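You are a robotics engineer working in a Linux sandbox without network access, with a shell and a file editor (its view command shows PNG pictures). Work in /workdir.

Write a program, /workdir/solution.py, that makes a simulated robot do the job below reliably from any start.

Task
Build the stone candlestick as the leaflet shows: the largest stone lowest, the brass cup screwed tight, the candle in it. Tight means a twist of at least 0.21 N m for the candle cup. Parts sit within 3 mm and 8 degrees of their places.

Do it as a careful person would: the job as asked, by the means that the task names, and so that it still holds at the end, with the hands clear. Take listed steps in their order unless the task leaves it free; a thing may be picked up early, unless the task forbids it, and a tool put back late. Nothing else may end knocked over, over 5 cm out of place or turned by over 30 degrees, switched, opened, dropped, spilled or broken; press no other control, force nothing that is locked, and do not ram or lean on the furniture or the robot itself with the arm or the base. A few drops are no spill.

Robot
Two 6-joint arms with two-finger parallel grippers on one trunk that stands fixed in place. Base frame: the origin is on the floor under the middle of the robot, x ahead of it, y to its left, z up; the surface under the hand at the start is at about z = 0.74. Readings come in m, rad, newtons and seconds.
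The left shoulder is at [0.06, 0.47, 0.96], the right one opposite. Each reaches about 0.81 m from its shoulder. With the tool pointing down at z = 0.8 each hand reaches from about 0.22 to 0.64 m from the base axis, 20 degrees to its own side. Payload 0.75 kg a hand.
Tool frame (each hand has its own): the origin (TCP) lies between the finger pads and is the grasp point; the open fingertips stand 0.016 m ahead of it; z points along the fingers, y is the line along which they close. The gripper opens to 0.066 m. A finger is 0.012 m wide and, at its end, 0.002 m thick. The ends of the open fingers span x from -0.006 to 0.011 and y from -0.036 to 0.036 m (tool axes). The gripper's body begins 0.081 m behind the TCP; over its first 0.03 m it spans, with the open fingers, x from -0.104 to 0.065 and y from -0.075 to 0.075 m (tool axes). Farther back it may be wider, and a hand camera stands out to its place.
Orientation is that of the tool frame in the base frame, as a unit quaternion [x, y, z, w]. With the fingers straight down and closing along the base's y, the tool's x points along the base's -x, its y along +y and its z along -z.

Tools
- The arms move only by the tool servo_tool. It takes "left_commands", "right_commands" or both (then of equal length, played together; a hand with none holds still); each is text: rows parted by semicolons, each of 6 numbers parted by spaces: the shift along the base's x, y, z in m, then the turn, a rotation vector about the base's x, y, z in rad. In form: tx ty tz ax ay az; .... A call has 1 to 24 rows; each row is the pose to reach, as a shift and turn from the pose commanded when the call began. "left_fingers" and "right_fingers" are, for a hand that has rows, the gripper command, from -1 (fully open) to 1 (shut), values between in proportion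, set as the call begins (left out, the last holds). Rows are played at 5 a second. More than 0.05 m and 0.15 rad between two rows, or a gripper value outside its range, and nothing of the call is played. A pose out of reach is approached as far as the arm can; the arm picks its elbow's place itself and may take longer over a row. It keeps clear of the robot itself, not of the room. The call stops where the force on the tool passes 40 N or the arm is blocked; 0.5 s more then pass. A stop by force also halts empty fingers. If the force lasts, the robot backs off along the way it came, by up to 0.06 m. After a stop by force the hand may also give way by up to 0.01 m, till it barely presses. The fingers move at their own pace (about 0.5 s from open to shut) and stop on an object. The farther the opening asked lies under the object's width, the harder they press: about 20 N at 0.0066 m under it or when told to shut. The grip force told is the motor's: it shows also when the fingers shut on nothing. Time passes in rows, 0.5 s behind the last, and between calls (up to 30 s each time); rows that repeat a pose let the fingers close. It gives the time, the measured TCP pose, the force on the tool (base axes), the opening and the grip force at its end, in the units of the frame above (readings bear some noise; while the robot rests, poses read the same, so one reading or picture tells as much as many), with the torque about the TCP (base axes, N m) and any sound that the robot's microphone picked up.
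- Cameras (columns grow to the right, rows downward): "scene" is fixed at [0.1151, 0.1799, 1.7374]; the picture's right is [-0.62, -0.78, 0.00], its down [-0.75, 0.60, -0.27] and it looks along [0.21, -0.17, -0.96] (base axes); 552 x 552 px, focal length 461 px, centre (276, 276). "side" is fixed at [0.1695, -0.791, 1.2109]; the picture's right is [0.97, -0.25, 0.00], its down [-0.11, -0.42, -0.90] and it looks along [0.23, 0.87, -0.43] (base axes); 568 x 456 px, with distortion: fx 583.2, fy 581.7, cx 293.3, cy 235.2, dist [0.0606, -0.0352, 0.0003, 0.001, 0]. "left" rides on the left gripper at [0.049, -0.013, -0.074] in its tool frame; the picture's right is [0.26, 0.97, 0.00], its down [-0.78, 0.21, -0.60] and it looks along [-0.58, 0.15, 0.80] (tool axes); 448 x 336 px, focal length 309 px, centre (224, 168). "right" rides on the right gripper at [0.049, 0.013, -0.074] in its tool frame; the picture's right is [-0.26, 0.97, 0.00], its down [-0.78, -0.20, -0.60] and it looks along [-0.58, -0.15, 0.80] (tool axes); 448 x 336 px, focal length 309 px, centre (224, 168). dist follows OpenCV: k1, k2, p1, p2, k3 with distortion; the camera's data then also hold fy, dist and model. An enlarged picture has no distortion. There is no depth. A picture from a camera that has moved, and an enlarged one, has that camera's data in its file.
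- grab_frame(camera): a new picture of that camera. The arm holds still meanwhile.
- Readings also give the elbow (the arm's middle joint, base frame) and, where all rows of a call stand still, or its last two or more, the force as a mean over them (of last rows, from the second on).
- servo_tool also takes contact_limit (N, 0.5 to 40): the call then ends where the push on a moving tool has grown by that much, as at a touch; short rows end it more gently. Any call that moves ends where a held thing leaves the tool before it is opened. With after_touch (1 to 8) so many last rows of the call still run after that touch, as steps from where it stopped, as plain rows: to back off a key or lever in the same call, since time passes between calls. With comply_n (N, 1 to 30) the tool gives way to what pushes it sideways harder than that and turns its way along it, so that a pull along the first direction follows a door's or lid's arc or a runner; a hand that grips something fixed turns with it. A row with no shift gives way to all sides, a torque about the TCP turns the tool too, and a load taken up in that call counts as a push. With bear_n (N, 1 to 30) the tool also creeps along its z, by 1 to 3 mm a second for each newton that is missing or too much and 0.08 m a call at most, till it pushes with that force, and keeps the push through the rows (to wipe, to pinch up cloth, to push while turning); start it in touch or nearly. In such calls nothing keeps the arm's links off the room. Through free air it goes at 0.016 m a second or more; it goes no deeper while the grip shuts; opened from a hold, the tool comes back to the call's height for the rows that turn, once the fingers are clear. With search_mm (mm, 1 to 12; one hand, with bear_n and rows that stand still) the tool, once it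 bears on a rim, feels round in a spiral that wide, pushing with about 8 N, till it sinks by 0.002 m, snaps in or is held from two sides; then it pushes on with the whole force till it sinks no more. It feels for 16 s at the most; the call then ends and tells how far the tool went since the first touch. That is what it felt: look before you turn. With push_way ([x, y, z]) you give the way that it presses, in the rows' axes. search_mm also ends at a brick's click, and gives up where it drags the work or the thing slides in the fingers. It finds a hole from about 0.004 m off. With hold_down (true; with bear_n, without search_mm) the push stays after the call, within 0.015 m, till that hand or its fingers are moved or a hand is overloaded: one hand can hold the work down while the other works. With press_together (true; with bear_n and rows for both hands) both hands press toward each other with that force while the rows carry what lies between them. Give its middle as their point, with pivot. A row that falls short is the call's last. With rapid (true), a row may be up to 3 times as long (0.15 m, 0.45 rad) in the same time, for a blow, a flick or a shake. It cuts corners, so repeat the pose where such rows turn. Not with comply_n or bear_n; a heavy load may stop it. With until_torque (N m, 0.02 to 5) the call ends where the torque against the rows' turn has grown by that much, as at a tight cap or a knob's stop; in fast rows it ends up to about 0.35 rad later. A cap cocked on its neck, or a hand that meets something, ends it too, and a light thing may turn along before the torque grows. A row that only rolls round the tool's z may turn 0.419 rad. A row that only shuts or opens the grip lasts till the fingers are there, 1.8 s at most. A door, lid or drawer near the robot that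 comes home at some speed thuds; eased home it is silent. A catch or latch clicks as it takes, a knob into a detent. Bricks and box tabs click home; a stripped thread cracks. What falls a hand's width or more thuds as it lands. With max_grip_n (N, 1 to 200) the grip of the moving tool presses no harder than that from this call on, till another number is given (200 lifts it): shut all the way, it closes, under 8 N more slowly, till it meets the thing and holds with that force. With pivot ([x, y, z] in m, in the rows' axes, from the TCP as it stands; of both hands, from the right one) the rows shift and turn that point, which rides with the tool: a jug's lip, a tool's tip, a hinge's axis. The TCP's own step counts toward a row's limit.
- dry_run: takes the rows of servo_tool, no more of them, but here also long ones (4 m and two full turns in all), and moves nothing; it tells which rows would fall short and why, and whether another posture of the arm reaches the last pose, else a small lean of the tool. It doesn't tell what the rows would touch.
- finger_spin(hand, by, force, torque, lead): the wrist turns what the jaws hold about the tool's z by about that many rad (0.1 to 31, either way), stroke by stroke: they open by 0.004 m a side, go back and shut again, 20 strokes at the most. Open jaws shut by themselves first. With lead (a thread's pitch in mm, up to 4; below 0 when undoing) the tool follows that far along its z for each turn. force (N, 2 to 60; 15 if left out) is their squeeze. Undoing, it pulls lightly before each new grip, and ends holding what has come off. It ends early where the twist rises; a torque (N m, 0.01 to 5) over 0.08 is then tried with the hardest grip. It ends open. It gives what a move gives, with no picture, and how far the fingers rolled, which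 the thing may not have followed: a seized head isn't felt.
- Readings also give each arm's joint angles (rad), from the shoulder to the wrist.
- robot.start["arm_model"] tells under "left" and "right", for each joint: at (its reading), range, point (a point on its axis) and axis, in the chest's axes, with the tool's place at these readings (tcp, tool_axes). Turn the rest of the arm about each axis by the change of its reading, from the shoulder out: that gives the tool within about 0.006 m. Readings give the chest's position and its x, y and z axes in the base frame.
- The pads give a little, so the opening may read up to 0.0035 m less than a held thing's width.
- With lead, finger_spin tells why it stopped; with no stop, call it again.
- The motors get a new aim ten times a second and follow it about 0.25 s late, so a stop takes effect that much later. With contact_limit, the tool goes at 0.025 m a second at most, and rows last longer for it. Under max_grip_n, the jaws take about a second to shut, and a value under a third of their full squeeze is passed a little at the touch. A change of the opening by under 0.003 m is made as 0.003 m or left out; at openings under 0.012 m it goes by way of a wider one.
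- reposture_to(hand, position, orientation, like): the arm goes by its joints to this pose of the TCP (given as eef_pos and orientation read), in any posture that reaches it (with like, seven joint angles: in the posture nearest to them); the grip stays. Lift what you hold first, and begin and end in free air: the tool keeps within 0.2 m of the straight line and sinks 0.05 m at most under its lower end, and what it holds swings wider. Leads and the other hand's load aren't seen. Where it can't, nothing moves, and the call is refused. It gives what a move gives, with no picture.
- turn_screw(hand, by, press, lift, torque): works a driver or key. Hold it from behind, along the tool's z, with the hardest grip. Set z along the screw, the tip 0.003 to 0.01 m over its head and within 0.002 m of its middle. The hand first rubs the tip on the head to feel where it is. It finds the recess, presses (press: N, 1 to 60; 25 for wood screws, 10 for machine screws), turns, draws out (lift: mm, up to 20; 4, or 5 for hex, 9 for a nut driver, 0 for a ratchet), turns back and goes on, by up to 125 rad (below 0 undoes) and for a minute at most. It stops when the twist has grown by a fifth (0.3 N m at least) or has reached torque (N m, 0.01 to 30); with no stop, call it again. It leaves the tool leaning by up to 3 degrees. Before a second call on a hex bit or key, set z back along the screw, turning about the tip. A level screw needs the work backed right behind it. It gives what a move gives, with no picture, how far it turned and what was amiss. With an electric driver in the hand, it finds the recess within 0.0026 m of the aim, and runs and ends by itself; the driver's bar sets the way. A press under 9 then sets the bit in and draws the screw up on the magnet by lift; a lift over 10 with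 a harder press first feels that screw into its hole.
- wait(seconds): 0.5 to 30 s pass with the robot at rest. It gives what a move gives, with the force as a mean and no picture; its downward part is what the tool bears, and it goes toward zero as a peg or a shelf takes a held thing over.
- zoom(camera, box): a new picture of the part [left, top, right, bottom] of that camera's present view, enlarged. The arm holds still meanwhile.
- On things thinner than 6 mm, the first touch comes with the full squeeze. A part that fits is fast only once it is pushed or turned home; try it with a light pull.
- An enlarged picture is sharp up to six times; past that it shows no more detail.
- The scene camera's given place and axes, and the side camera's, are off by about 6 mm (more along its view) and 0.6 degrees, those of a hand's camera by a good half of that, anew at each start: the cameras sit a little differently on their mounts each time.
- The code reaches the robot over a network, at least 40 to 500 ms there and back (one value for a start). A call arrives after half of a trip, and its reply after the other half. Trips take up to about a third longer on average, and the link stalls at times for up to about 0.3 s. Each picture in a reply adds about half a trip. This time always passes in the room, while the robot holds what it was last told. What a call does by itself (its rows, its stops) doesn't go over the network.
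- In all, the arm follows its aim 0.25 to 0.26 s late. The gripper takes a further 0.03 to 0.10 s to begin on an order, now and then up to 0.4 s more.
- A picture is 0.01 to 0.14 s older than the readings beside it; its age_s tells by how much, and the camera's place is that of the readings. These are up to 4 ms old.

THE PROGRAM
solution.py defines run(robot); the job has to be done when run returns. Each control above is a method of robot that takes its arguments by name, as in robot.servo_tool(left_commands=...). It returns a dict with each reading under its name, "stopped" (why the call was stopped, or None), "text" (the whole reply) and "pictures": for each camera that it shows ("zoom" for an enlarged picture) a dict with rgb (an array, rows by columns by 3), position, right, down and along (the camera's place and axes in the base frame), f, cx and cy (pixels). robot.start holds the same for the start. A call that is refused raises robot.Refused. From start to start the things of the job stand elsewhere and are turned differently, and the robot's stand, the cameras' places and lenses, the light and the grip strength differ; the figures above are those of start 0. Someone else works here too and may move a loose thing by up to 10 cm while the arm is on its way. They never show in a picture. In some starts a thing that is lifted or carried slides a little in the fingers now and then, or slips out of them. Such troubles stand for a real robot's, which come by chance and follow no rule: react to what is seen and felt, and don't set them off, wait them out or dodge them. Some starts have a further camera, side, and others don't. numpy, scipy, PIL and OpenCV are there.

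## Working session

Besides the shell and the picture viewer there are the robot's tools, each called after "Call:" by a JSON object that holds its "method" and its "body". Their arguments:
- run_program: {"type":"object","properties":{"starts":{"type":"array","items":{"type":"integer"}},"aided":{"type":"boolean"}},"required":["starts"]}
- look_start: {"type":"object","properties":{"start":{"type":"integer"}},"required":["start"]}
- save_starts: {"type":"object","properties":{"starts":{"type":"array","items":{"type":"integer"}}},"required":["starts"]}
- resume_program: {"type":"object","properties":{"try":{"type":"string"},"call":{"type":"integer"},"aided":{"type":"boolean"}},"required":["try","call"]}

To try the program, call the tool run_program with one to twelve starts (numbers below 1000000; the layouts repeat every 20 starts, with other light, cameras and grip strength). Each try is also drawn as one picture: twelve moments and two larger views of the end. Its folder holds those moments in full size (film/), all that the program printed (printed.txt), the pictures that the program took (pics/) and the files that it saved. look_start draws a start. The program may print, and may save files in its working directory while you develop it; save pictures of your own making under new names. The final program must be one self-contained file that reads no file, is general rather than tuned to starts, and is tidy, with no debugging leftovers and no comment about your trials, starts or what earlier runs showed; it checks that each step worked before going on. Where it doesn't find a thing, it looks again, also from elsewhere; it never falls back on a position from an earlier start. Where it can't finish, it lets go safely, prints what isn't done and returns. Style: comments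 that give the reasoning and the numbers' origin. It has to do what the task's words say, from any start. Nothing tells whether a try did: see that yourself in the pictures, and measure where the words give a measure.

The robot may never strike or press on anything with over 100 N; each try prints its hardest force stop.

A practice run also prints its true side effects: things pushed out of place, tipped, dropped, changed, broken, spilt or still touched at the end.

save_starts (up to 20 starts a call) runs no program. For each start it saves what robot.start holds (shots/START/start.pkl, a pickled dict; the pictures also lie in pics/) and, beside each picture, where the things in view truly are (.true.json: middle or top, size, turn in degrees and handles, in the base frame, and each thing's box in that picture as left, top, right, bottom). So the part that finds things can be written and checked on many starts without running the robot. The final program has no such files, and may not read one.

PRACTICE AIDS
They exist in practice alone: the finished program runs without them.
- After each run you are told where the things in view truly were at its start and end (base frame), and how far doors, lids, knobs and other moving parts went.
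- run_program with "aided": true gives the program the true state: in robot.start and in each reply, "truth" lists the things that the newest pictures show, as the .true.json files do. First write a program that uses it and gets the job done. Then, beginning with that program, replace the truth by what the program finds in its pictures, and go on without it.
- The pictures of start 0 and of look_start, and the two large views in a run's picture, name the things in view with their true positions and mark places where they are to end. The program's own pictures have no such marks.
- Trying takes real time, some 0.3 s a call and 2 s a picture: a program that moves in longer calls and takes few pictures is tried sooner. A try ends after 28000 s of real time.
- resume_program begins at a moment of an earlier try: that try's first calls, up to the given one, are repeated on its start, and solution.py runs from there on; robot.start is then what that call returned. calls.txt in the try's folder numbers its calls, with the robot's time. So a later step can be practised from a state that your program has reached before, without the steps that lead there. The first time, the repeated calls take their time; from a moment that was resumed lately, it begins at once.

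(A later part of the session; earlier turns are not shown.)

Call:
{"method": "run_program", "body": {"starts": [424,425,426,427,428,429,430,431,432,433,434,435]}}

```text
start 424: the program ran to its end; ended at 1206 s after 621 calls; force stops 0; side effects: none; picture: runs/042_start424/film.png
truly, at the start (base frame, m): slate plinth middle [0.465, -0.063, 0.816], turned -89.0 degrees; drilled stone middle [0.455, 0.1, 0.76], turned 43.0 degrees; drilled stone middle [0.42, 0.309, 0.759], turned 12.0 degrees; drilled stone middle [0.339, -0.177, 0.75], turned 163.0 degrees; drilled stone middle [0.32, 0.122, 0.757], turned -95.0 degrees; drilled stone middle [0.394, 0.178, 0.757], turned -10.0 degrees; wooden collar middle [0.364, -0.278, 0.761], turned 94.0 degrees; drip dish middle [0.449, -0.278, 0.76], turned 94.0 degrees; candle middle [0.459, -0.362, 0.798], turned 94.0 degrees; candle cup middle [0.369, -0.368, 0.765], turned 94.0 degrees; stone board middle [0.399, 0.212, 0.744], turned -71.0 degrees; fittings board middle [0.411, -0.32, 0.752], turned -86.0 degrees; leaflet middle [0.742, -0.097, 0.873], turned -86.0 degrees
truly, at the end (base frame, m): slate plinth middle [0.399, -0.036, 0.816], turned -86.0 degrees; drilled stone middle [0.399, -0.039, 0.78], turned -79.0 degrees; drilled stone middle [0.398, -0.035, 0.803], turned -57.0 degrees; drilled stone middle [0.399, -0.039, 0.824], turned -128.0 degrees; drilled stone middle [0.399, -0.038, 0.844], turned -54.0 degrees; drilled stone middle [0.398, -0.037, 0.863], turned -55.0 degrees; wooden collar middle [0.399, -0.037, 0.877], turned 118.0 degrees; drip dish middle [0.399, -0.036, 0.886], turned 90.0 degrees; candle middle [0.398, -0.036, 0.948], turned 127.0 degrees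; candle cup middle [0.399, -0.036, 0.901], turned 137.0 degrees; fittings board middle [0.408, -0.32, 0.752], turned -87.0 degrees
The candlestick is built.

start 425: the program ran to its end; ended at 1436 s after 709 calls; force stops 0; side effects: none; picture: runs/042_start425/film.png
truly, at the start (base frame, m): slate plinth middle [0.456, -0.006, 0.816], turned -53.0 degrees; drilled stone middle [0.489, 0.215, 0.752], turned -103.0 degrees; drilled stone middle [0.317, 0.441, 0.759], turned 57.0 degrees; drilled stone middle [0.337, 0.22, 0.758], turned 161.0 degrees; drilled stone middle [0.284, 0.001, 0.749], turned 102.0 degrees; drilled stone middle [0.383, 0.289, 0.757], turned -121.0 degrees; wooden collar middle [0.323, -0.167, 0.761], turned 84.0 degrees; drip dish middle [0.407, -0.181, 0.76], turned 84.0 degrees; candle middle [0.404, -0.266, 0.798], turned 84.0 degrees; candle cup middle [0.36, -0.237, 0.765], turned -25.0 degrees; stone board middle [0.345, 0.325, 0.744], turned -99.0 degrees; fittings board middle [0.363, -0.217, 0.752], turned -96.0 degrees; leaflet middle [0.719, 0.085, 0.873], turned -84.0 degrees
truly, at the end (base frame, m): slate plinth middle [0.361, -0.024, 0.816], turned -24.0 degrees; drilled stone middle [0.361, -0.026, 0.78], turned -35.0 degrees; drilled stone middle [0.36, -0.024, 0.803], turned -58.0 degrees; drilled stone middle [0.359, -0.024, 0.824], turned 122.0 degrees; drilled stone middle [0.36, -0.024, 0.844], turned 123.0 degrees; drilled stone middle [0.362, -0.025, 0.863], turned 121.0 degrees; wooden collar middle [0.36, -0.024, 0.877], turned 97.0 degrees; drip dish middle [0.361, -0.024, 0.886], turned 96.0 degrees; candle middle [0.361, -0.024, 0.948], turned 102.0 degrees; candle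 cup middle [0.361, -0.024, 0.901], turned -19.0 degrees; stone board middle [0.345, 0.325, 0.744], turned -99.0 degrees; towel middle [0.601, 0.591, 0.761], its own corners [[0.707, 0.615, 0.758], [0.707, 0.53, 0.749], [0.557, 0.619, 0.742], [0.51, 0.725, 0.743]], 26% lying open
At the grey stone: the tan stone slipped out of the fingers.
At the white stone: the white stone is not where it was.
The candlestick is built.

start 426: the program ran to its end; ended at 1174 s after 578 calls; force stops 0; side effects: none; picture: runs/042_start426/film.png
truly, at the start (base frame, m): slate plinth middle [0.526, -0.086, 0.816], turned -152.0 degrees; drilled stone middle [0.536, 0.078, 0.752], turned -144.0 degrees; drilled stone middle [0.424, 0.312, 0.759], turned -1.0 degrees; drilled stone middle [0.362, -0.07, 0.75], turned 42.0 degrees; drilled stone middle [0.278, 0.212, 0.757], turned 103.0 degrees; drilled stone middle [0.432, 0.226, 0.757], turned 20.0 degrees; wooden collar middle [0.374, -0.286, 0.761], turned 88.0 degrees; drip dish middle [0.459, -0.294, 0.76], turned 88.0 degrees; candle middle [0.461, -0.379, 0.798], turned 88.0 degrees; candle cup middle [0.359, -0.353, 0.765], turned -121.0 degrees; fittings board middle [0.417, -0.333, 0.752], turned -92.0 degrees; stone board middle [0.382, 0.221, 0.744], turned -84.0 degrees; leaflet middle [0.773, -0.051, 0.873], turned -83.0 degrees
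truly, at the end (base frame, m): slate plinth middle [0.387, -0.04, 0.816], turned -155.0 degrees; drilled stone middle [0.387, -0.038, 0.78], turned 101.0 degrees; drilled stone middle [0.386, -0.039, 0.803], turned -57.0 degrees; drilled stone middle [0.443, -0.082, 0.778], turned 49.0 degrees; drilled stone middle [0.278, 0.212, 0.757], turned 103.0 degrees; drilled stone middle [0.432, 0.226, 0.757], turned 20.0 degrees; wooden collar middle [0.374, -0.286, 0.761], turned 88.0 degrees; drip dish middle [0.459, -0.294, 0.76], turned 88.0 degrees; candle middle [0.461, -0.379, 0.798], turned 88.0 degrees; candle cup middle [0.359, -0.353, 0.765], turned -121.0 degrees; fittings board middle [0.417, -0.333, 0.752], turned -92.0 degrees
At the white stone: the white stone slipped out of the fingers.
At the red stone: the red stone slipped out of the fingers.
At the red stone: no hand can take the red stone where it lies.
At the red stone: no hand can take the red stone where it lies.
At the red stone: no hand can take the red stone where it lies.
At the red stone: no hand can take the red stone where it lies.
At the red stone: no hand can take the red stone where it lies.
At the red stone: no hand can take the red stone where it lies.
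At the red stone: no hand can take the red stone where it lies.
At the red stone: no hand can take the red stone where it lies.
At the red stone: no hand can take the red stone where it lies.
Not done: red stone, tan stone, black stone, collar, drip dish, cup, candle.

start 427: the program ran to its end; ended at 1410 s after 747 calls; force stops 0; side effects: none; picture: runs/042_start427/film.png
truly, at the start (base frame, m): slate plinth middle [0.571, 0.064, 0.816], turned -156.0 degrees; drilled stone middle [0.51, 0.229, 0.758], turned -179.0 degrees; drilled stone middle [0.492, 0.51, 0.755], turned -9.0 degrees; drilled stone middle [0.346, 0.117, 0.75], turned -127.0 degrees; drilled stone middle [0.397, 0.349, 0.757], turned 82.0 degrees; drilled stone middle [0.466, 0.393, 0.757], turned -5.0 degrees; wooden collar middle [0.411, -0.121, 0.761], turned 87.0 degrees; drip dish middle [0.496, -0.13, 0.76], turned 87.0 degrees; candle middle [0.497, -0.215, 0.798], turned 87.0 degrees; candle cup middle [0.435, -0.174, 0.765], turned -93.0 degrees; fittings board middle [0.454, -0.168, 0.752], turned -93.0 degrees; stone board middle [0.46, 0.365, 0.744], turned -90.0 degrees
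truly, at the end (base frame, m): slate plinth middle [0.37, 0.051, 0.816], turned -166.0 degrees; drilled stone middle [0.371, 0.051, 0.78], turned 76.0 degrees; drilled stone middle [0.37, 0.051, 0.803], turned -53.0 degrees; drilled stone middle [0.371, 0.05, 0.824], turned -53.0 degrees; drilled stone middle [0.37, 0.051, 0.844], turned 127.0 degrees; drilled stone middle [0.369, 0.05, 0.863], turned -53.0 degrees; wooden collar middle [0.37, 0.051, 0.877], turned 151.0 degrees; drip dish middle [0.37, 0.05, 0.886], turned 105.0 degrees; candle middle [0.37, 0.051, 0.948], turned 79.0 degrees; candle cup middle [0.37, 0.051, 0.901], turned -66.0 degrees; stone board middle [0.462, 0.365, 0.744], turned -90.0 degrees
At the grey stone: the plinth was moved while the arm was gauged.
The candlestick is built.

start 428: the program ran to its end; ended at 1476 s after 701 calls; force stops 0; side effects: none; picture: runs/042_start428/film.png
truly, at the start (base frame, m): slate plinth middle [0.464, -0.079, 0.816], turned 35.0 degrees; drilled stone middle [0.316, 0.087, 0.758], turned -168.0 degrees; drilled stone middle [0.398, 0.351, 0.759], turned 179.0 degrees; drilled stone middle [0.509, 0.13, 0.758], turned 144.0 degrees; drilled stone middle [0.305, 0.353, 0.757], turned -78.0 degrees; drilled stone middle [0.407, 0.194, 0.757], turned 6.0 degrees; wooden collar middle [0.365, -0.277, 0.761], turned 91.0 degrees; drip dish middle [0.45, -0.281, 0.76], turned 91.0 degrees; candle middle [0.457, -0.366, 0.798], turned 91.0 degrees; candle cup middle [0.355, -0.355, 0.765], turned -131.0 degrees; fittings board middle [0.411, -0.321, 0.752], turned -89.0 degrees; stone board middle [0.392, 0.23, 0.744], turned -86.0 degrees
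truly, at the end (base frame, m): slate plinth middle [0.391, -0.038, 0.816], turned 54.0 degrees; drilled stone middle [0.39, -0.036, 0.78], turned 147.0 degrees; drilled stone middle [0.391, -0.038, 0.803], turned -57.0 degrees; drilled stone middle [0.39, -0.039, 0.824], turned 123.0 degrees; drilled stone middle [0.392, -0.04, 0.844], turned -58.0 degrees; drilled stone middle [0.391, -0.039, 0.863], turned -59.0 degrees; wooden collar middle [0.392, -0.038, 0.877], turned 167.0 degrees; drip dish middle [0.392, -0.038, 0.886], turned 98.0 degrees; candle middle [0.391, -0.038, 0.948], turned 122.0 degrees; candle cup middle [0.391, -0.038, 0.901], turned -122.0 degrees; fittings board middle [0.41, -0.323, 0.752], turned -90.0 degrees
At the grey stone: the grey stone slipped out of the fingers.
The candlestick is built.

start 429: the program ran to its end; ended at 867 s after 396 calls; force stops 0; side effects: none; picture: runs/042_start429/film.png
truly, at the start (base frame, m): slate plinth middle [0.498, 0.006, 0.816], turned 33.0 degrees; drilled stone middle [0.321, 0.068, 0.752], turned 133.0 degrees; drilled stone middle [0.468, 0.409, 0.759], turned -16.0 degrees; drilled stone middle [0.297, -0.049, 0.75], turned -116.0 degrees; drilled stone middle [0.432, 0.176, 0.752], turned -70.0 degrees; drilled stone middle [0.419, 0.332, 0.757], turned -120.0 degrees; wooden collar middle [0.373, -0.165, 0.761], turned 92.0 degrees; drip dish middle [0.459, -0.167, 0.76], turned 92.0 degrees; candle middle [0.467, -0.251, 0.798], turned 92.0 degrees; candle cup middle [0.377, -0.255, 0.765], turned 92.0 degrees; fittings board middle [0.42, -0.208, 0.752], turned -88.0 degrees; stone board middle [0.404, 0.333, 0.744], turned -99.0 degrees
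truly, at the end (base frame, m): slate plinth middle [0.362, -0.026, 0.816], turned 48.0 degrees; drilled stone middle [0.314, 0.161, 0.752], turned 94.0 degrees; drilled stone middle [0.468, 0.409, 0.759], turned -16.0 degrees; drilled stone middle [0.536, -0.309, 0.75], turned 153.0 degrees; drilled stone middle [0.432, 0.176, 0.752], turned -70.0 degrees; drilled stone middle [0.419, 0.332, 0.757], turned -120.0 degrees; wooden collar middle [0.373, -0.165, 0.761], turned 92.0 degrees; drip dish middle [0.459, -0.167, 0.76], turned 92.0 degrees; candle middle [0.467, -0.251, 0.798], turned 92.0 degrees; candle cup middle [0.377, -0.255, 0.765], turned 92.0 degrees; stone board middle [0.404, 0.333, 0.744], turned -99.0 degrees
At the grey stone: the grey stone slipped out of the fingers.
At the grey stone: the grey stone is not where it was.
At the grey stone: the grey stone is not where it was.
At the grey stone: the grey stone is not where it was.
At the grey stone: the grey stone is not where it was.
At the grey stone: the grey stone is not where it was.
At the grey stone: the grey stone is not where it was.
At the grey stone: the grey stone is not where it was.
At the grey stone: the grey stone is not where it was.
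At the grey stone: the grey stone is not where it was.
Not done: grey stone, white stone, red stone, tan stone, black stone, collar, drip dish, cup, candle.

start 430: the program ran to its end; ended at 1344 s after 750 calls; force stops 0; side effects: none; picture: runs/042_start430/film.png
truly, at the start (base frame, m): slate plinth middle [0.447, -0.103, 0.816], turned -128.0 degrees; drilled stone middle [0.428, 0.07, 0.757], turned 122.0 degrees; drilled stone middle [0.413, 0.329, 0.759], turned 98.0 degrees; drilled stone middle [0.293, -0.123, 0.75], turned 168.0 degrees; drilled stone middle [0.294, -0.048, 0.749], turned -24.0 degrees; drilled stone middle [0.33, 0.179, 0.757], turned 77.0 degrees; wooden collar middle [0.325, -0.278, 0.761], turned 86.0 degrees; drip dish middle [0.409, -0.289, 0.76], turned 86.0 degrees; candle middle [0.409, -0.374, 0.798], turned 86.0 degrees; candle cup middle [0.319, -0.368, 0.765], turned 86.0 degrees; stone board middle [0.335, 0.224, 0.744], turned -103.0 degrees; fittings board middle [0.367, -0.326, 0.752], turned -94.0 degrees; leaflet middle [0.716, -0.066, 0.873], turned -107.0 degrees
truly, at the end (base frame, m): slate plinth middle [0.404, -0.047, 0.816], turned -134.0 degrees; drilled stone middle [0.403, -0.044, 0.78], turned 151.0 degrees; drilled stone middle [0.405, -0.048, 0.803], turned 123.0 degrees; drilled stone middle [0.404, -0.045, 0.824], turned 50.0 degrees; drilled stone middle [0.405, -0.048, 0.844], turned -56.0 degrees; drilled stone middle [0.406, -0.047, 0.863], turned 123.0 degrees; wooden collar middle [0.405, -0.047, 0.877], turned 93.0 degrees; drip dish middle [0.405, -0.047, 0.886], turned 94.0 degrees; candle middle [0.404, -0.047, 0.948], turned 120.0 degrees; candle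 cup middle [0.404, -0.047, 0.901], turned 70.0 degrees; fittings board middle [0.363, -0.327, 0.752], turned -95.0 degrees
The candlestick is built.

start 431: the program ran to its end; ended at 1369 s after 599 calls; force stops 0; side effects: none; picture: runs/042_start431/film.png
truly, at the start (base frame, m): slate plinth middle [0.372, -0.114, 0.816], turned -12.0 degrees; drilled stone middle [0.498, 0.045, 0.753], turned -169.0 degrees; drilled stone middle [0.369, 0.359, 0.751], turned -96.0 degrees; drilled stone middle [0.351, 0.058, 0.758], turned -15.0 degrees; drilled stone middle [0.493, 0.231, 0.749], turned 112.0 degrees; drilled stone middle [0.395, 0.157, 0.757], turned -94.0 degrees; wooden collar middle [0.317, -0.281, 0.761], turned 91.0 degrees; drip dish middle [0.402, -0.285, 0.76], turned 91.0 degrees; candle middle [0.408, -0.37, 0.798], turned 91.0 degrees; candle cup middle [0.363, -0.344, 0.765], turned -99.0 degrees; stone board middle [0.355, 0.173, 0.744], turned -78.0 degrees; fittings board middle [0.362, -0.325, 0.752], turned -89.0 degrees
truly, at the end (base frame, m): slate plinth middle [0.372, -0.114, 0.816], turned -12.0 degrees; drilled stone middle [0.373, -0.111, 0.78], turned 119.0 degrees; drilled stone middle [0.372, -0.114, 0.803], turned -62.0 degrees; drilled stone middle [0.373, -0.115, 0.824], turned -61.0 degrees; drilled stone middle [0.373, -0.114, 0.844], turned 29.0 degrees; drilled stone middle [0.371, -0.114, 0.863], turned -62.0 degrees; wooden collar middle [0.372, -0.113, 0.877], turned 93.0 degrees; drip dish middle [0.373, -0.114, 0.886], turned 98.0 degrees; candle middle [0.373, -0.114, 0.948], turned 126.0 degrees; candle cup middle [0.372, -0.114, 0.901], turned -63.0 degrees; fittings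 board middle [0.36, -0.327, 0.752], turned -91.0 degrees
The candlestick is built.

start 432: the program ran to its end; ended at 1180 s after 677 calls; force stops 0; side effects: none; picture: runs/042_start432/film.png
truly, at the start (base frame, m): slate plinth middle [0.447, -0.111, 0.816], turned -99.0 degrees; drilled stone middle [0.522, 0.084, 0.757], turned -79.0 degrees; drilled stone middle [0.427, 0.281, 0.759], turned -1.0 degrees; drilled stone middle [0.298, 0.305, 0.758], turned -28.0 degrees; drilled stone middle [0.412, 0.402, 0.749], turned -39.0 degrees; drilled stone middle [0.353, 0.196, 0.757], turned -91.0 degrees; wooden collar middle [0.375, -0.269, 0.761], turned 83.0 degrees; drip dish middle [0.459, -0.283, 0.76], turned 83.0 degrees; candle middle [0.454, -0.368, 0.798], turned 83.0 degrees; candle cup middle [0.377, -0.346, 0.765], turned -147.0 degrees; stone board middle [0.385, 0.191, 0.744], turned -84.0 degrees; fittings board middle [0.415, -0.318, 0.752], turned -97.0 degrees; leaflet middle [0.719, -0.017, 0.873], turned -78.0 degrees
truly, at the end (base frame, m): slate plinth middle [0.384, -0.044, 0.816], turned -101.0 degrees; drilled stone middle [0.384, -0.045, 0.78], turned -58.0 degrees; drilled stone middle [0.384, -0.043, 0.803], turned -60.0 degrees; drilled stone middle [0.385, -0.043, 0.824], turned -8.0 degrees; drilled stone middle [0.383, -0.043, 0.844], turned 122.0 degrees; drilled stone middle [0.383, -0.044, 0.863], turned -60.0 degrees; wooden collar middle [0.385, -0.044, 0.877], turned 96.0 degrees; drip dish middle [0.384, -0.044, 0.886], turned 99.0 degrees; candle middle [0.384, -0.044, 0.948], turned 122.0 degrees; candle cup middle [0.384, -0.044, 0.901], turned -157.0 degrees; fittings board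 middle [0.413, -0.319, 0.752], turned -97.0 degrees
At the cup: the cup slipped out of the fingers.
The candlestick is built.

start 433: the program ran to its end; ended at 1457 s after 742 calls; force stops 0; side effects: none; picture: runs/042_start433/film.png
truly, at the start (base frame, m): slate plinth middle [0.513, -0.047, 0.816], turned 48.0 degrees; drilled stone middle [0.558, 0.249, 0.759], turned -3.0 degrees; drilled stone middle [0.449, 0.366, 0.759], turned -112.0 degrees; drilled stone middle [0.344, 0.258, 0.758], turned -160.0 degrees; drilled stone middle [0.362, 0.116, 0.753], turned -135.0 degrees; drilled stone middle [0.47, 0.274, 0.757], turned -77.0 degrees; wooden collar middle [0.401, -0.226, 0.761], turned 100.0 degrees; drip dish middle [0.486, -0.216, 0.76], turned 100.0 degrees; candle middle [0.506, -0.298, 0.798], turned 100.0 degrees; candle cup middle [0.417, -0.315, 0.765], turned 100.0 degrees; fittings board middle [0.454, -0.262, 0.752], turned -80.0 degrees; stone board middle [0.439, 0.258, 0.744], turned -92.0 degrees
truly, at the end (base frame, m): slate plinth middle [0.38, -0.037, 0.816], turned 50.0 degrees; drilled stone middle [0.38, -0.038, 0.78], turned -36.0 degrees; drilled stone middle [0.38, -0.038, 0.803], turned 121.0 degrees; drilled stone middle [0.378, -0.036, 0.824], turned 123.0 degrees; drilled stone middle [0.381, -0.038, 0.844], turned -56.0 degrees; drilled stone middle [0.379, -0.038, 0.863], turned -58.0 degrees; wooden collar middle [0.38, -0.038, 0.877], turned 120.0 degrees; drip dish middle [0.381, -0.037, 0.886], turned 99.0 degrees; candle middle [0.38, -0.037, 0.948], turned 133.0 degrees; candle cup middle [0.38, -0.037, 0.901], turned 99.0 degrees
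The candlestick is built.

start 434: the program ran to its end; ended at 1481 s after 708 calls; force stops 0; side effects: none; picture: runs/042_start434/film.png
truly, at the start (base frame, m): slate plinth middle [0.485, 0.002, 0.816], turned 56.0 degrees; drilled stone middle [0.512, 0.167, 0.76], turned -110.0 degrees; drilled stone middle [0.47, 0.342, 0.759], turned -4.0 degrees; drilled stone middle [0.376, 0.161, 0.758], turned 173.0 degrees; drilled stone middle [0.321, 0.317, 0.757], turned -58.0 degrees; drilled stone middle [0.473, 0.255, 0.757], turned 17.0 degrees; wooden collar middle [0.421, -0.231, 0.761], turned 94.0 degrees; drip dish middle [0.506, -0.231, 0.76], turned 94.0 degrees; candle middle [0.517, -0.315, 0.798], turned 94.0 degrees; candle cup middle [0.442, -0.284, 0.765], turned 80.0 degrees; stone board middle [0.423, 0.254, 0.744], turned -87.0 degrees; fittings board middle [0.469, -0.273, 0.752], turned -86.0 degrees
truly, at the end (base frame, m): slate plinth middle [0.382, -0.055, 0.816], turned 57.0 degrees; drilled stone middle [0.383, -0.056, 0.78], turned -36.0 degrees; drilled stone middle [0.382, -0.054, 0.803], turned -58.0 degrees; drilled stone middle [0.381, -0.055, 0.824], turned 121.0 degrees; drilled stone middle [0.382, -0.055, 0.844], turned 121.0 degrees; drilled stone middle [0.381, -0.056, 0.863], turned -58.0 degrees; wooden collar middle [0.383, -0.055, 0.877], turned 72.0 degrees; drip dish middle [0.382, -0.056, 0.886], turned 99.0 degrees; candle middle [0.383, -0.055, 0.948], turned 127.0 degrees; candle cup middle [0.382, -0.055, 0.901], turned 74.0 degrees
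At the grey stone: the plinth was moved while the arm was gauged.
The candlestick is built.

start 435: the program ran to its end; ended at 1411 s after 701 calls; force stops 0; side effects: none; picture: runs/042_start435/film.png
truly, at the start (base frame, m): slate plinth middle [0.474, -0.005, 0.816], turned 97.0 degrees; drilled stone middle [0.517, 0.137, 0.752], turned 116.0 degrees; drilled stone middle [0.392, 0.362, 0.757], turned 145.0 degrees; drilled stone middle [0.316, 0.023, 0.75], turned 0.0 degrees; drilled stone middle [0.292, 0.16, 0.757], turned -81.0 degrees; drilled stone middle [0.394, 0.223, 0.757], turned 11.0 degrees; wooden collar middle [0.317, -0.266, 0.761], turned 91.0 degrees; drip dish middle [0.402, -0.269, 0.76], turned 91.0 degrees; candle middle [0.409, -0.354, 0.798], turned 91.0 degrees; candle cup middle [0.319, -0.356, 0.765], turned 91.0 degrees; stone board middle [0.344, 0.227, 0.744], turned -93.0 degrees; fittings board middle [0.363, -0.31, 0.752], turned -89.0 degrees; leaflet middle [0.724, -0.045, 0.873], turned -81.0 degrees
truly, at the end (base frame, m): slate plinth middle [0.381, -0.045, 0.816], turned 108.0 degrees; drilled stone middle [0.381, -0.042, 0.78], turned 98.0 degrees; drilled stone middle [0.381, -0.045, 0.803], turned 122.0 degrees; drilled stone middle [0.382, -0.046, 0.824], turned -57.0 degrees; drilled stone middle [0.379, -0.044, 0.844], turned 124.0 degrees; drilled stone middle [0.38, -0.046, 0.863], turned -57.0 degrees; wooden collar middle [0.381, -0.045, 0.877], turned 97.0 degrees; drip dish middle [0.382, -0.045, 0.886], turned 97.0 degrees; candle middle [0.381, -0.045, 0.948], turned 128.0 degrees; candle cup middle [0.381, -0.045, 0.901], turned 78.0 degrees; fittings board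 middle [0.36, -0.311, 0.752], turned -90.0 degrees
At the white stone: the white stone slipped out of the fingers.
The candlestick is built.
```

View /workdir/runs/042_start426/film.png

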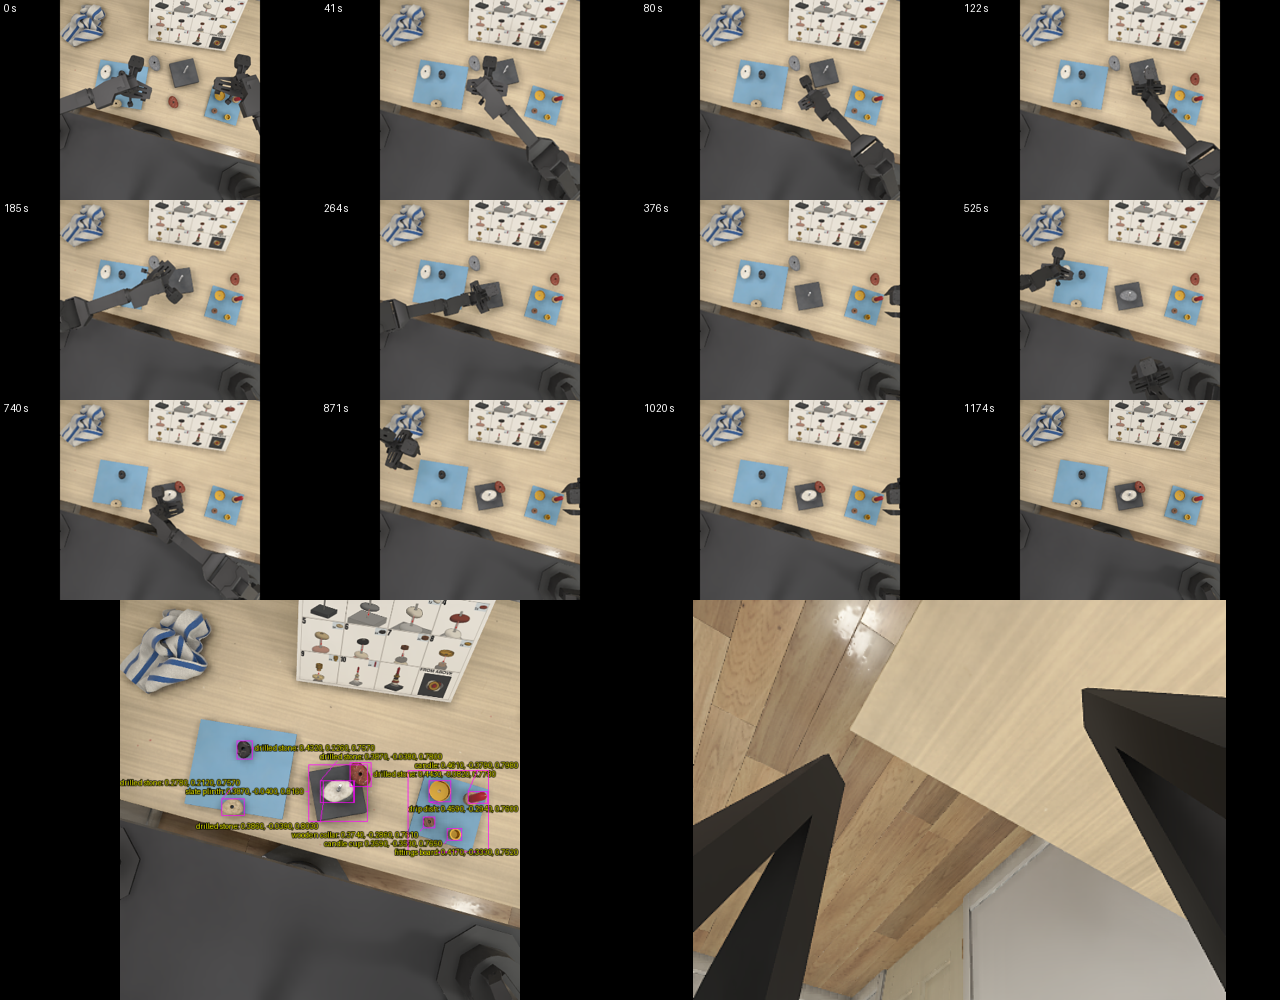

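View /workdir/runs/042_start429/film.png

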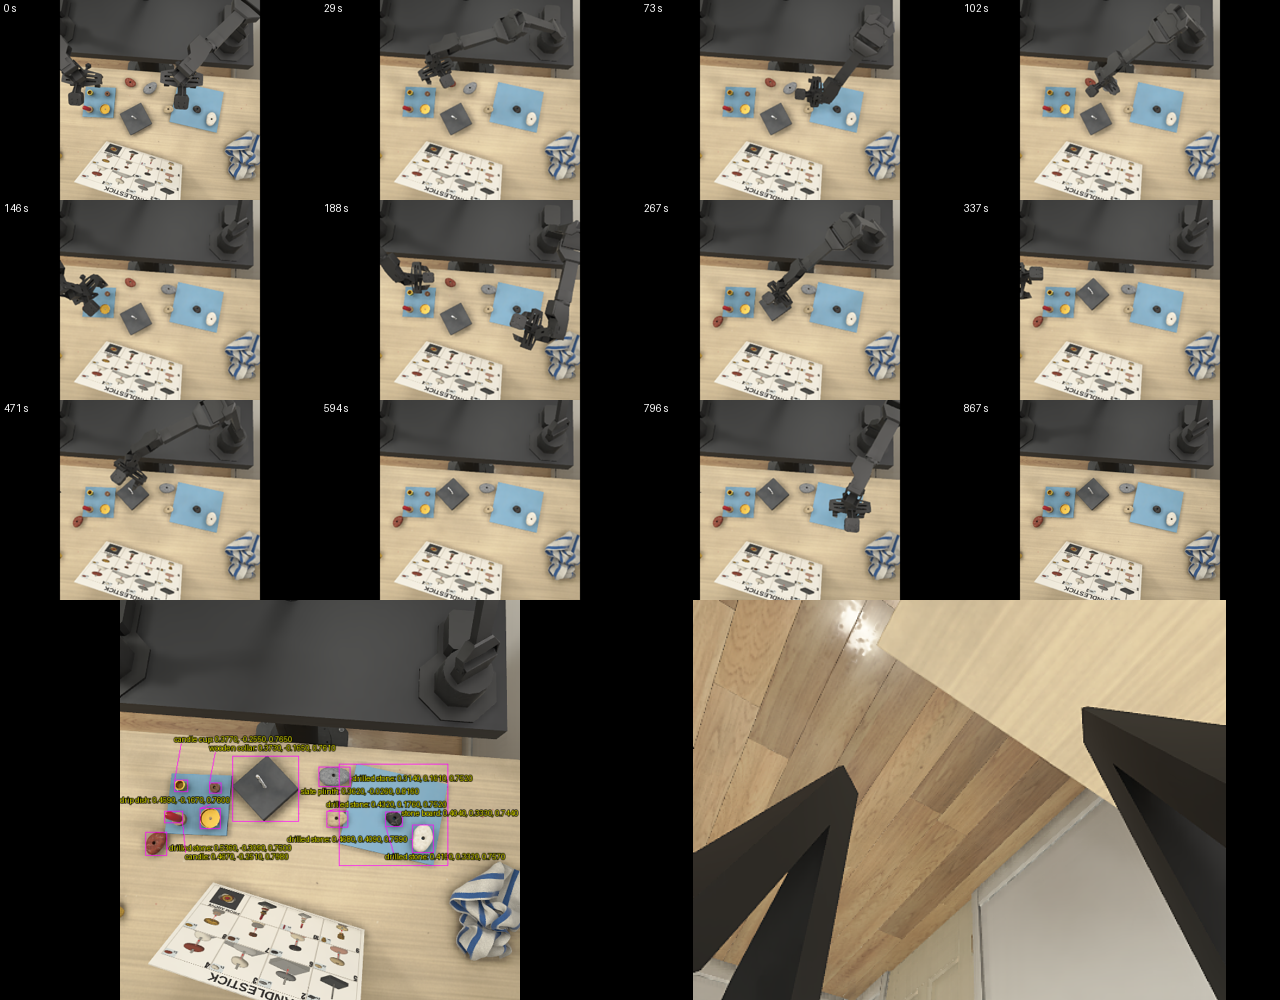

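```bash
cd /workdir; ls src dev; wc -l src/*; cat dev/build.py; cat dev/ed.py
```

```text
dev:
__pycache__
a9.py
build.py
c1.py
cal.pkl
ck.py
data.py
ed.py
expo.py
expo2.py
f1.py
f2.py
fit0.py
g1.py
g2.py
g3.py
g4.py
g5.py
g6.py
g7.py
gauges.pkl
gviews.pkl
h1.py
h2.py
h3.py
h4.py
h5.py
hook.py
j1.py
k1.py
k10.py
k11.py
k2.py
k3.py
k4.py
k5.py
k6.py
k7.py
k8.py
k9.py
ks.py
learn.py
lib0.py
mkparts.py
mont.py
off.py
ov1.py
p1.py
p1b.py
p2.py
p3.py
pics.py
r1.py
r2.py
rot.pkl
s1.py
s2.py
s3.py
s4.py
s5.py
s6.py
scenes.pkl
sol.py
sol_old.py
st2_black.pkl
st2_grey.pkl
st2_red.pkl
st2_tan.pkl
st2_white.pkl
stones0.pkl
stones1.pkl
stones2.pkl
stoneviews.pkl
sum.py
sv1.py
sv2.py
sv3.py
sv4.py
t1.py
t2.py
t3.py
t4.py
t5.py
t6.py
t7.py
t8.py
v1.py
v2.py
v3.py
v4.py
v5.py
v6.py
v7.py
v8.py
x1.py
x10.py
x11.py
x12.py
x13.py
x2.py
x3.py
x4.py
x5.py
x6.py
x7.py
x8.py
x9.py

src:
a_geometry.py
b_shapes.py
c_vision.py
c_vision2_kit.py
d0_scene.py
d_arm.py
e_gauge.py
f_hand.py
g_job.py
   103 src/a_geometry.py
   190 src/b_shapes.py
   309 src/c_vision.py
    27 src/c_vision2_kit.py
   144 src/d0_scene.py
   341 src/d_arm.py
    70 src/e_gauge.py
   167 src/f_hand.py
   629 src/g_job.py
  1980 total
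import glob,sys,os,base64
src=''.join(open(f).read() for f in sorted(glob.glob('/workdir/src/*.py')))
open('/workdir/dev/sol.py','w').write(src+'\ndef trace(*a, **k): pass\nkeep=mm=st=checkpoint=step_hook=trace\n')
if len(sys.argv)>1:
    if sys.argv[1]=='final': src=''.join(l for l in src.splitlines(True) if not l.rstrip().endswith('# dev'))
    extra='' if sys.argv[1]=='final' else ''.join('\n\n'+(open(f'/workdir/dev/{a}.py').read() if not a.endswith('.z') else 'RESUME = %r\n'%base64.b64encode(open(a,'rb').read())) for a in sys.argv[1:])
    open('/workdir/solution.py','w').write(src+extra)
print(len(src.splitlines()),'lines')
def sub(p,old,new,cnt=1):
    p='/workdir/src/'+p; s=open(p).read(); assert s.count(old)>=1,(p,old); open(p,'w').write(s.replace(old,new,cnt))
def span(p,a,b,new):
    """replace from marker a up to (not including) marker b; b=None: to the end"""
    p='/workdir/src/'+p; s=open(p).read(); i=s.index(a); j=len(s) if b is None else s.index(b,i+1); open(p,'w').write(s[:i]+new+s[j:])
```

```bash
cd /workdir; sed -n 1,330p src/g_job.py
```

```text
# ------------------------------------------------------------------------------------------------- the job
WOUND = 2.4         # how far the wrist rolls either way in a stroke; its stops are at 3
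# Twists in N m.  The task asks for 0.21, and the wrist's own friction reads as up to 0.05 more.  The pads slip at
# 0.3 to 0.5, and from 0.4 on the plinth is apt to turn along.
SNUG, ENOUGH, TIGHT, FIRM = 0.12, 0.26, 0.31, 0.4
ATTEMPTS = 10       # for each part; the cup takes two at least, one to set it on and one to screw it down
# A picture that shows nothing of what is sought in it may also end in an error of arithmetic.
MISHAPS = Trouble, ValueError, IndexError, cv2.error


class Job:
    def __init__(self, robot):
        self.robot, self.scene = robot, Scene(robot)
        self.plinth, self.parts = self.scene.plinth, self.scene.parts
        self.cup, self.candle = self.parts[-2:]
        self.left, self.right = self.arms = [Arm(robot, side, self.scene) for side in ("left", "right")]
        self.left.other, self.right.other = self.right, self.left
        self.gauged = {}                # for each arm, where the plinth stood when it was gauged
        self.tight = False

    # ---- the stack

    def seat(self, part):
        """The height of a part's foot when it is in place."""
        return TABLE + PLINTH_TOP + sum(lower.rise for lower in self.parts[:self.parts.index(part)])

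    def entry(self, part):
        """The height of its foot when it first meets the rod, or the candle's when it meets the cup."""
        return self.seat(self.cup) + 2 * self.cup.half[2] if part is self.candle else TABLE + ROD_TOP

    def on_axis(self, part, foot, yaw=0.0):
        """A part's pose, upright on the rod's axis, with its foot at this height."""
        return frame([*self.plinth.pose[:2, 3], foot + part.half[2]], turn(z=yaw))

    def started(self, part):
        """Whether a part is on the rod, or the candle in the cup, though maybe not yet home."""
        return part.pose is not None and norm(part.pose[:2, 3] - self.plinth.pose[:2, 3]) < 0.005

    def seating(self, arm, part, grip):
        """The cost of putting a part on with this grip, and the best heading for it.  Where the hand has no room
        to follow it all the way, it may slide the last bit by itself; that costs the more, the longer it is."""
        tool, obstacles, gap = inverse(grip), self.scene.obstacles(part), opening(part, grip)
        straight = arm.bearing(self.plinth.pose[:3, 3]) - heading(tool @ frame(axes=DOWN))
        for short, extra in ((0.002, 0), (0.008, 2), (0.025, 5)):
            feet = self.entry(part) + 0.02, min(self.seat(part) + short, self.entry(part) - 0.005)
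            cost, yaw = least((0.5 * abs(yaw - straight) + effort(
                arm, [self.on_axis(part, foot, yaw) @ tool for foot in feet], gap, obstacles), yaw)
                for yaw in straight + np.array([0, -0.4, 0.4, -0.9, 0.9, np.pi]))
            if np.isfinite(cost):
                break
        return cost + extra, yaw

    # ---- watching

    def posts(self, arm):
        """Two places from where an idle arm sees the rod, from the front and from its own side; the nearer one
        first.  At 0.38 m and more its hand stays clear of the other one's over the rod."""
        def trouble(pose):      # behind x = 0.08 the hand comes near the trunk
            barred = any(norm(place - pose[:3, 3]) < 0.06 for place in arm.barred)
            return effort(arm, [pose], WIDE_OPEN, obstacles, 0.02) + 15 * max(0.08 - pose[0, 3], 0) + 9 * barred

        aim, obstacles, posts = self.plinth.pose[:3, 3] + UP * 0.1, self.scene.obstacles(), []
        for facing in (0.6, 1.85):
            poses = [(abs(pitch - 0.45) + 2 * abs(off) + 0.42 - distance,
                      aimed(arm, aim, distance, turn(z=-arm.outward * (facing + off)) @ turn(y=-pitch) @ DOWN))
                     for pitch in (0.45, 0.3) for off in (0, -0.2, 0.2, -0.45, 0.45) for distance in (0.42, 0.38)]
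            posts.append(least((cost + trouble(pose), pose) for cost, pose in poses))
        posts = [pose for cost, pose in posts if np.isfinite(cost)]
        if not posts:
            raise Trouble(f"the {arm.side} hand has no place to watch the rod from")
        return sorted(posts, key=lambda pose: norm(pose[:3, 3] - arm.pose[:3, 3]))

    def stand_by(self, arm, busy):
        """Has an arm wait at a post, or further off if the other one has to reach past that to its work."""
        reach, posts = np.linspace(busy, arm.other.shoulder, 9), self.posts(arm) if arm in self.gauged else []
        posts = [post for post in posts if norm(reach[:, :2] - post[:2, 3]).min() > 0.25]
        if posts:
            arm.stand(posts[0])
        else:
            arm.park()

    def watch(self, watcher):
        """A view of the whole candlestick.  The plinth in it sets the view right, and shows if it was nudged."""
        plinth, worker = self.plinth, watcher.other
        top = ROD_TOP + 0.05 + 0.08 * self.cup.built
        view = watcher.look(carry(plinth.pose, np.vstack([plinth.shape.corners, 0.05 * ring(4) + UP * top])))
        if norm(worker.pose[:2, 3] - plinth.pose[:2, 3]) < 0.1:
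            worker.hide_in(view)
        covers = [carry(worker.pose @ worker.grip if part is worker.held else part.pose, part.skin)
                  for part in self.parts if part is worker.held or self.started(part)]
        fit = Fit(plinth.shape, plinth.pose, [view.without(*covers)], [0.003] * 3 + [0.004, 0.004, 0.05], 0.006)
        trace('  watch', round(fit.match, 2), st(plinth.pose, fit.pose))  # dev
        if fit.match < 0.5:
            keep('plinth', view, fit=fit.pose)  # dev
            raise Trouble("the plinth is not where it was")
        # Up to 3 mm, what a gauged arm sees amiss may be its own error.
        slip = (fit.pose[:3, 3] - plinth.pose[:3, 3]) * [1, 1, 0]
        self.scene.move_plinth(frame(plinth.pose[:3, 3] + slip * (norm(slip) > 0.003), turn(z=heading(fit.pose))))
        view.pose = plinth.pose @ inverse(fit.pose) @ view.pose
        return view

    def close_up(self, watcher):
        """An enlarged view of the other hand's load over the rod's tip or the cup, and set right by that."""
        worker, whole = watcher.other, self.watch(watcher)
        shape, pose = Rod(max(self.plinth.shape.built, ROD_TOP - 0.04), 0.001), self.plinth.pose
        if worker.held is self.candle:
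            shape, pose = self.cup.shape, self.on_axis(self.cup, self.seat(self.cup))
        load, mouth = carry(worker.pose @ worker.grip, worker.held.skin), np.r_[pose[:2, 3], self.entry(worker.held)]
        view = watcher.look(np.vstack([load, mouth - UP * 0.03]))
        view.pose = whole.pose
        worker.hide_in(view)
        fit = Fit(shape, pose, [view.without(load)], [0.001, 0.001] + [0.0001] * 4, 0.0015)
        across = unit(np.cross(UP, mouth - view.eye))
        trace('  tip', round(fit.match, 2), mm((fit.pose - pose)[:3, 3] @ across))  # dev
        if fit.match > 0.4:
            view.pose = shifted(view.pose, across * ((pose - fit.pose)[:3, 3] @ across))
        return view

    def sight(self, arm):
        """By how much a held part's foot is not where its own hand's camera and the arm's reading have it.  The
        other hand's camera measures that from two sides, with the rod in the same pictures."""
        part, views, foot = arm.held, [], -UP * arm.held.half[2]
        for post in self.posts(arm.other):
            arm.other.stand(post)
            views.append(self.close_up(arm.other))
            keep('side', views[-1], part=part.name, fit=arm.pose @ arm.grip)  # dev
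            views[-1].pose = inverse(arm.pose) @ views[-1].pose
        in_hand(arm)
        fit = Fit(part.shape, arm.grip, views, [0.0015] * 3 + [0.008] * 3, 0.004, PLAY / 2)
        error = carry(arm.pose @ fit.pose, foot) - carry(arm.pose @ arm.grip, foot)
        trace('  sight', np.round(fit.matches, 2), 'error', mm(error), st(arm.grip, fit.pose), 'foot', mm(carry(arm.pose @ fit.pose, foot) - self.plinth.pose[:3, 3] - UP * (self.entry(part) - TABLE)), 'lean', np.degrees(lean(arm.pose @ fit.pose)).round(1))  # dev
        if fit.match < 0.65 and isinstance(part.shape, Stone):      # held as it is thought to be, one has about 0.9
            raise Trouble(f"the {part.name} does not sit in the fingers as it seems to")
        return error * (fit.match > 0.5)

    def on_rod(self, part, watcher):
        """Whether a part is seen on the rod's axis.  If it is as low and as level as the task wants, with a third
        of the allowance to spare, it counts as built."""
        view, best = self.watch(watcher), None
        wood, seat = wood_tone(view), self.seat(part)
        yaws = [heading(part.pose)] if self.started(part) else []
        yaws += list(np.arange(8) * np.pi / 4) if isinstance(part.shape, Stone) else [0.0]
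        tilt = 0.02 if isinstance(part.shape, Stone) else 0.006
        for foot, yaw in itertools.product(np.arange(seat, self.entry(part), 0.004), yaws):
            fit = part.rate(Fit(part.shape, self.on_axis(part, foot, yaw), [view],
                                [0.0004, 0.0004, 0.002, tilt, tilt, 0.2], 0.003, PLAY / 2), view, wood)
            if best is None or fit.match + fit.merit > best.match + best.merit:
                best = fit
            if best.merit > 0.7:
                break
        proud = best.pose[2, 3] - part.half[2] - seat
        trace('  on rod', part.name, round(best.match, 2), round(best.merit, 2), st(self.on_axis(part, seat, yaws[0]), best.pose))  # dev
        keep('placed', view, part=part.name, fit=best.pose)  # dev
        if best.match + best.merit < 0.82:
            return False
        part.pose = best.pose
        part.built = proud < 0.002 and lean(best.pose) < 0.095 and (self.tight or part is not self.cup)
        if part.built:
            self.plinth.shape.built = min(seat + part.rise - TABLE, ROD_TOP)
        return True

    # ---- fetching

    def best_hold(self, part, onward=True):
        """The cost, arm and grip for taking a part; with onward, one that also puts it on is much preferred."""
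        obstacles, seatings, best = self.scene.obstacles(part), {}, None
        for (cost, slant, grip), arm in itertools.product(holds(part), self.arms):
            if best and cost > best[0]:
                break
            tool, gap = part.pose @ inverse(grip), opening(part, grip)
            if arm.strain(tool) >= 1 or lean(tool @ frame(axes=DOWN)) > 1:
                continue
            # Beside a board's edge the fingertips may have to stay higher, but they must reach the part's waist.
            lift = UP * above_ground(arm, tool, gap)
            if abs(lift @ tool[:3, 0]) > 0.005:
                continue
            tool = shifted(tool, lift)
            grip = inverse(tool) @ part.pose
            cost += np.interp(bite(part, grip), (0, 0.002, 0.007), (4, 1, 0))
            cost += effort(arm, [shifted(tool, UP * height) for height in (0, 0.02, 0.04)], gap, obstacles)
            if np.isfinite(cost) and bite(part, grip) > -0.001:
                if onward and (arm, slant) not in seatings:
                    seatings[arm, slant] = min(self.seating(arm, part, grip)[0], 10)
                twist = abs(wrap(heading(tool @ frame(axes=DOWN)) - arm.bearing(tool[:3, 3])))
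                best = least(filter(None, [best, (cost + 0.1 * twist + seatings.get((arm, slant), 0), arm, grip)]))
        return best

    def pick(self, part, onward=True):
        """Takes a part from where it lies and returns the arm that holds it."""
        hold = self.best_hold(part, onward)
        arm = hold[1] if hold else min(self.arms, key=lambda each: norm(each.shoulder - part.pose[:3, 3]))
        for _ in range(5):
            if arm not in self.gauged:
                self.gauge(arm)
            self.stand_by(arm.other, part.pose[:3, 3])
            examine(arm, part)
            if lean(part.pose) > 2.2:
                raise Trouble(f"the {part.name} lies upside down")
            hold = self.best_hold(part, onward)
            if hold is None:
                self.rake(arm, part)
            elif hold[1] is not arm:
                arm = hold[1]
            else:
                trace(' take', part.name, arm.side, 'cost', round(hold[0], 2), 'slant', np.degrees(lean(inverse(hold[2]) @ frame(axes=DOWN))).round())  # dev
                grasp(arm, part, hold[2])
                # Pegs and the candle's ring hold a part for the first 20 mm, so those go slowly and straight up.
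                arm.rise(0.03, 0.004)
                in_hand(arm)
                return arm
        raise Trouble(f"no hand can take the {part.name} where it lies")

    def rakings(self, arm, part, shift):
        """The ways to shift a part with the fingertips behind it: a cost, their gap, and the first and last pose.
        Side by side they lead it best; shut, they can push it sideways where there is no room for that."""
        obstacles, skin, way = self.scene.obstacles(part), carry(part.pose, part.skin), unit(shift)
        edge = part.pose[:3, 3] + way * ((skin - part.pose[:3, 3]) @ way).min()
        hands = [(np.arctan2(*facing * way[1::-1]), 1.1 * part.half[1], 0) for facing in (1, -1)]
        hands += [(arm.bearing(edge) + off, 0.004, 2) for off in (0, -0.5, 0.5)]
        for (yaw, gap, cost), pitch, behind in itertools.product(hands, (0, 0.3, 0.6, -0.3), (0.011, 0.02, 0.03)):
            axes = turn(z=yaw) @ turn(y=-pitch) @ DOWN
            tips = np.linspace(edge - behind * way, edge + shift, 8)
            tips[:, 2] = self.scene.floor(tips).max() + 0.005
            start, end = (frame(place - axes @ Fingers.tip.mean(0), axes) for place in tips[[0, -1]])
            if tips[0, 2] < part.pose[2, 3] + 0.005:
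                cost += effort(arm, [start, shifted(start, UP * 0.03)], gap, np.vstack([obstacles, skin]))
                yield cost + effort(arm, [end], gap, obstacles) + 20 * behind, gap, start, end

    def rake(self, arm, part):
        """Draws a part that no hand can take 45 mm over free ground, to where it is easier to take."""
        scene, lying, skin, choices = self.scene, part.pose, carry(part.pose, part.skin), []
        taken = grown(scene.taken(part) | ~scene.ground, 0.003) & ~grown(scene.footprint(part), 0.006)
        for shift in 0.045 * ring(16):
            if (cells_within(np.vstack([skin, skin + shift])) & taken).any():
                continue
            cost, *stroke = least(self.rakings(arm, part, shift)) or [np.inf]
            if np.isfinite(cost):
                # It had best end on level ground, in easy reach, and not have to climb a board's edge.
                floors = scene.floor(GRID[cells_within(skin + shift)])
                part.pose = part.resting(lying[:3, 3] + shift, floors.max())
                before, after = (norm(pose[:2, 3] - arm.shoulder[:2]) for pose in (lying, part.pose))
                cost += (300 * floors.std() + 100 * max(floors.max() - skin[:, 2].min(), 0) + scene.random.random() / 3
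                         + 10 * abs(after - 0.45) + min((self.best_hold(part, onward=False) or [6])[0], 6))
                if after < max(before, 0.62):
                    choices.append((cost, *stroke, part.pose))
                part.pose = lying
        if not choices:
            raise Trouble(f"no hand can take the {part.name} where it lies")
        cost, gap, start, end, goal = least(choices)
        trace(' rake', part.name, round(cost, 1), mm((goal - lying)[:3, 3]), 'gap', mm(gap))  # dev
        arm.travel(shifted(start, UP * 0.04), 0.004, gap)
        arm.land(shifted(start, UP * 0.025), PAD, 0.002, 4)
        arm.settle(start[2, 3])
        arm.steer(end, 0.006, 2, stride=0.004)
        arm.steer(shifted(arm.pose, UP * 0.04 + 0.1 * (start - end)[:3, 3]), 0.01)
        part.pose, part.handled = goal, True

    def gauge(self, arm):
        self.gauged.pop(arm, None)
        arm.other.park()
        gauge(arm)
        self.gauged[arm] = self.plinth.pose

    def resting_place(self, arm, keep_clear):
        """A pose for the held part on free, level ground, from where it can be taken to the rod."""
        part, scene = arm.held, self.scene
        taken = scene.taken(part) | keep_clear
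        level = ~grown(scene.boards, 0.7 * part.half[0] + 0.006) | ~grown(~scene.boards, 0.7 * part.half[0] + 0.006)
        free = level & ~grown(taken, part.half[0] + 0.015) & ~grown(~scene.ground, part.half[0] + 0.03)
        # The best place is near, neither cramped nor at full stretch, and leaves the hand room on every side.
        costs = (norm(GRID - arm.pose[:2, 3]) + 3 * np.abs(norm(GRID - arm.shoulder[:2]) - 0.48)
                 + 3 * disc_mean(taken | ~scene.ground, 0.1) + np.where(free & (GRID[..., 0] > 0.28), 0, np.inf))
        obstacles, gap, choices = scene.obstacles(part), opening(part, arm.grip), []
        while np.isfinite(costs.min()) and (len(choices) < 4 or least(choices)[0] > 10 and len(choices) < 60):
            spot = GRID[np.unravel_index(costs.argmin(), costs.shape)]
            cost, costs[norm(GRID - spot) < 0.05] = costs.min(), np.inf
            straight = arm.bearing(np.r_[spot, 0]) - heading(inverse(arm.grip) @ frame(axes=DOWN))
            for off in (0, -0.8, 0.8, -1.57, 1.57, np.pi):
                part.pose = frame([*spot, scene.floor(spot) + part.half[2]], turn(z=straight + off))
                tool = part.pose @ inverse(arm.grip)
                lift = above_ground(arm, tool, gap)
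                here = effort(arm, [shifted(tool, UP * (lift + height)) for height in (0.001, 0.03)], gap, obstacles)
                if np.isfinite(here):
                    choices.append((cost + here + 0.2 * abs(off) + 100 * lift + (self.best_hold(part) or [20])[0],
                                    part.pose))
                    if not isinstance(part.shape, Stone):
                        break
        part.pose = None
        if not choices:
            raise Trouble(f"there is no room to put the {part.name} down")
        trace(' put down', part.name, mm(least(choices)[1][:3, 3]), 'cost', round(least(choices)[0], 1), len(choices))  # dev
        return least(choices)[1]

    def put_down(self, arm, keep_clear=False):
        part, rest, short = arm.held, self.resting_place(arm, keep_clear), 0.0
        self.stand_by(arm.other, rest[:3, 3])
        arm.travel(shifted(rest @ inverse(arm.grip), UP * 0.035), 0.008)
        try:
            in_hand(arm)
        except Trouble:
            if not arm.held:
                raise
            short = 0.008       # it is not known how far the part hangs out of the fingers
        tool = rest @ inverse(arm.grip)
        tool = shifted(tool, UP * (above_ground(arm, tool, opening(part, arm.grip)) + short))
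        arm.land(shifted(tool, UP * 0.008), PAD, 0.003, 3)
        # 1.5 mm too far: the soft joints make that a touch of 1 N.
        arm.sink(arm.pose[2, 3] - tool[2, 3] + 0.0015, 0.002)
        release(arm)
        part.pose[2, 3] = rest[2, 3]

    def fetch(self, part):
        """Gets a part into a hand in such a way that it can be put on, by way of another place if need be."""
        for _ in range(3):
            arm = self.pick(part)
            if np.isfinite(self.seating(arm, part, arm.grip)[0]):
                return arm
            self.put_down(arm)
        raise Trouble(f"no hand can bring the {part.name} to the rod")

    # ---- the plinth

    def towing(self, spot, *cleared):
        """The cheapest way to draw the plinth to a spot by its rod: a cost, the arm, and the tool's four poses.
        The rod is held low so that the plinth does not tip, with the hand slanted so that the palm misses it."""
        plinth, obstacles, choices = self.plinth, self.scene.obstacles(self.plinth, *cleared), []
        place = plinth.pose[:3, 3] + UP * max(0.065, plinth.shape.built + 0.022)
        shift = np.r_[spot - place[:2], 0]
```

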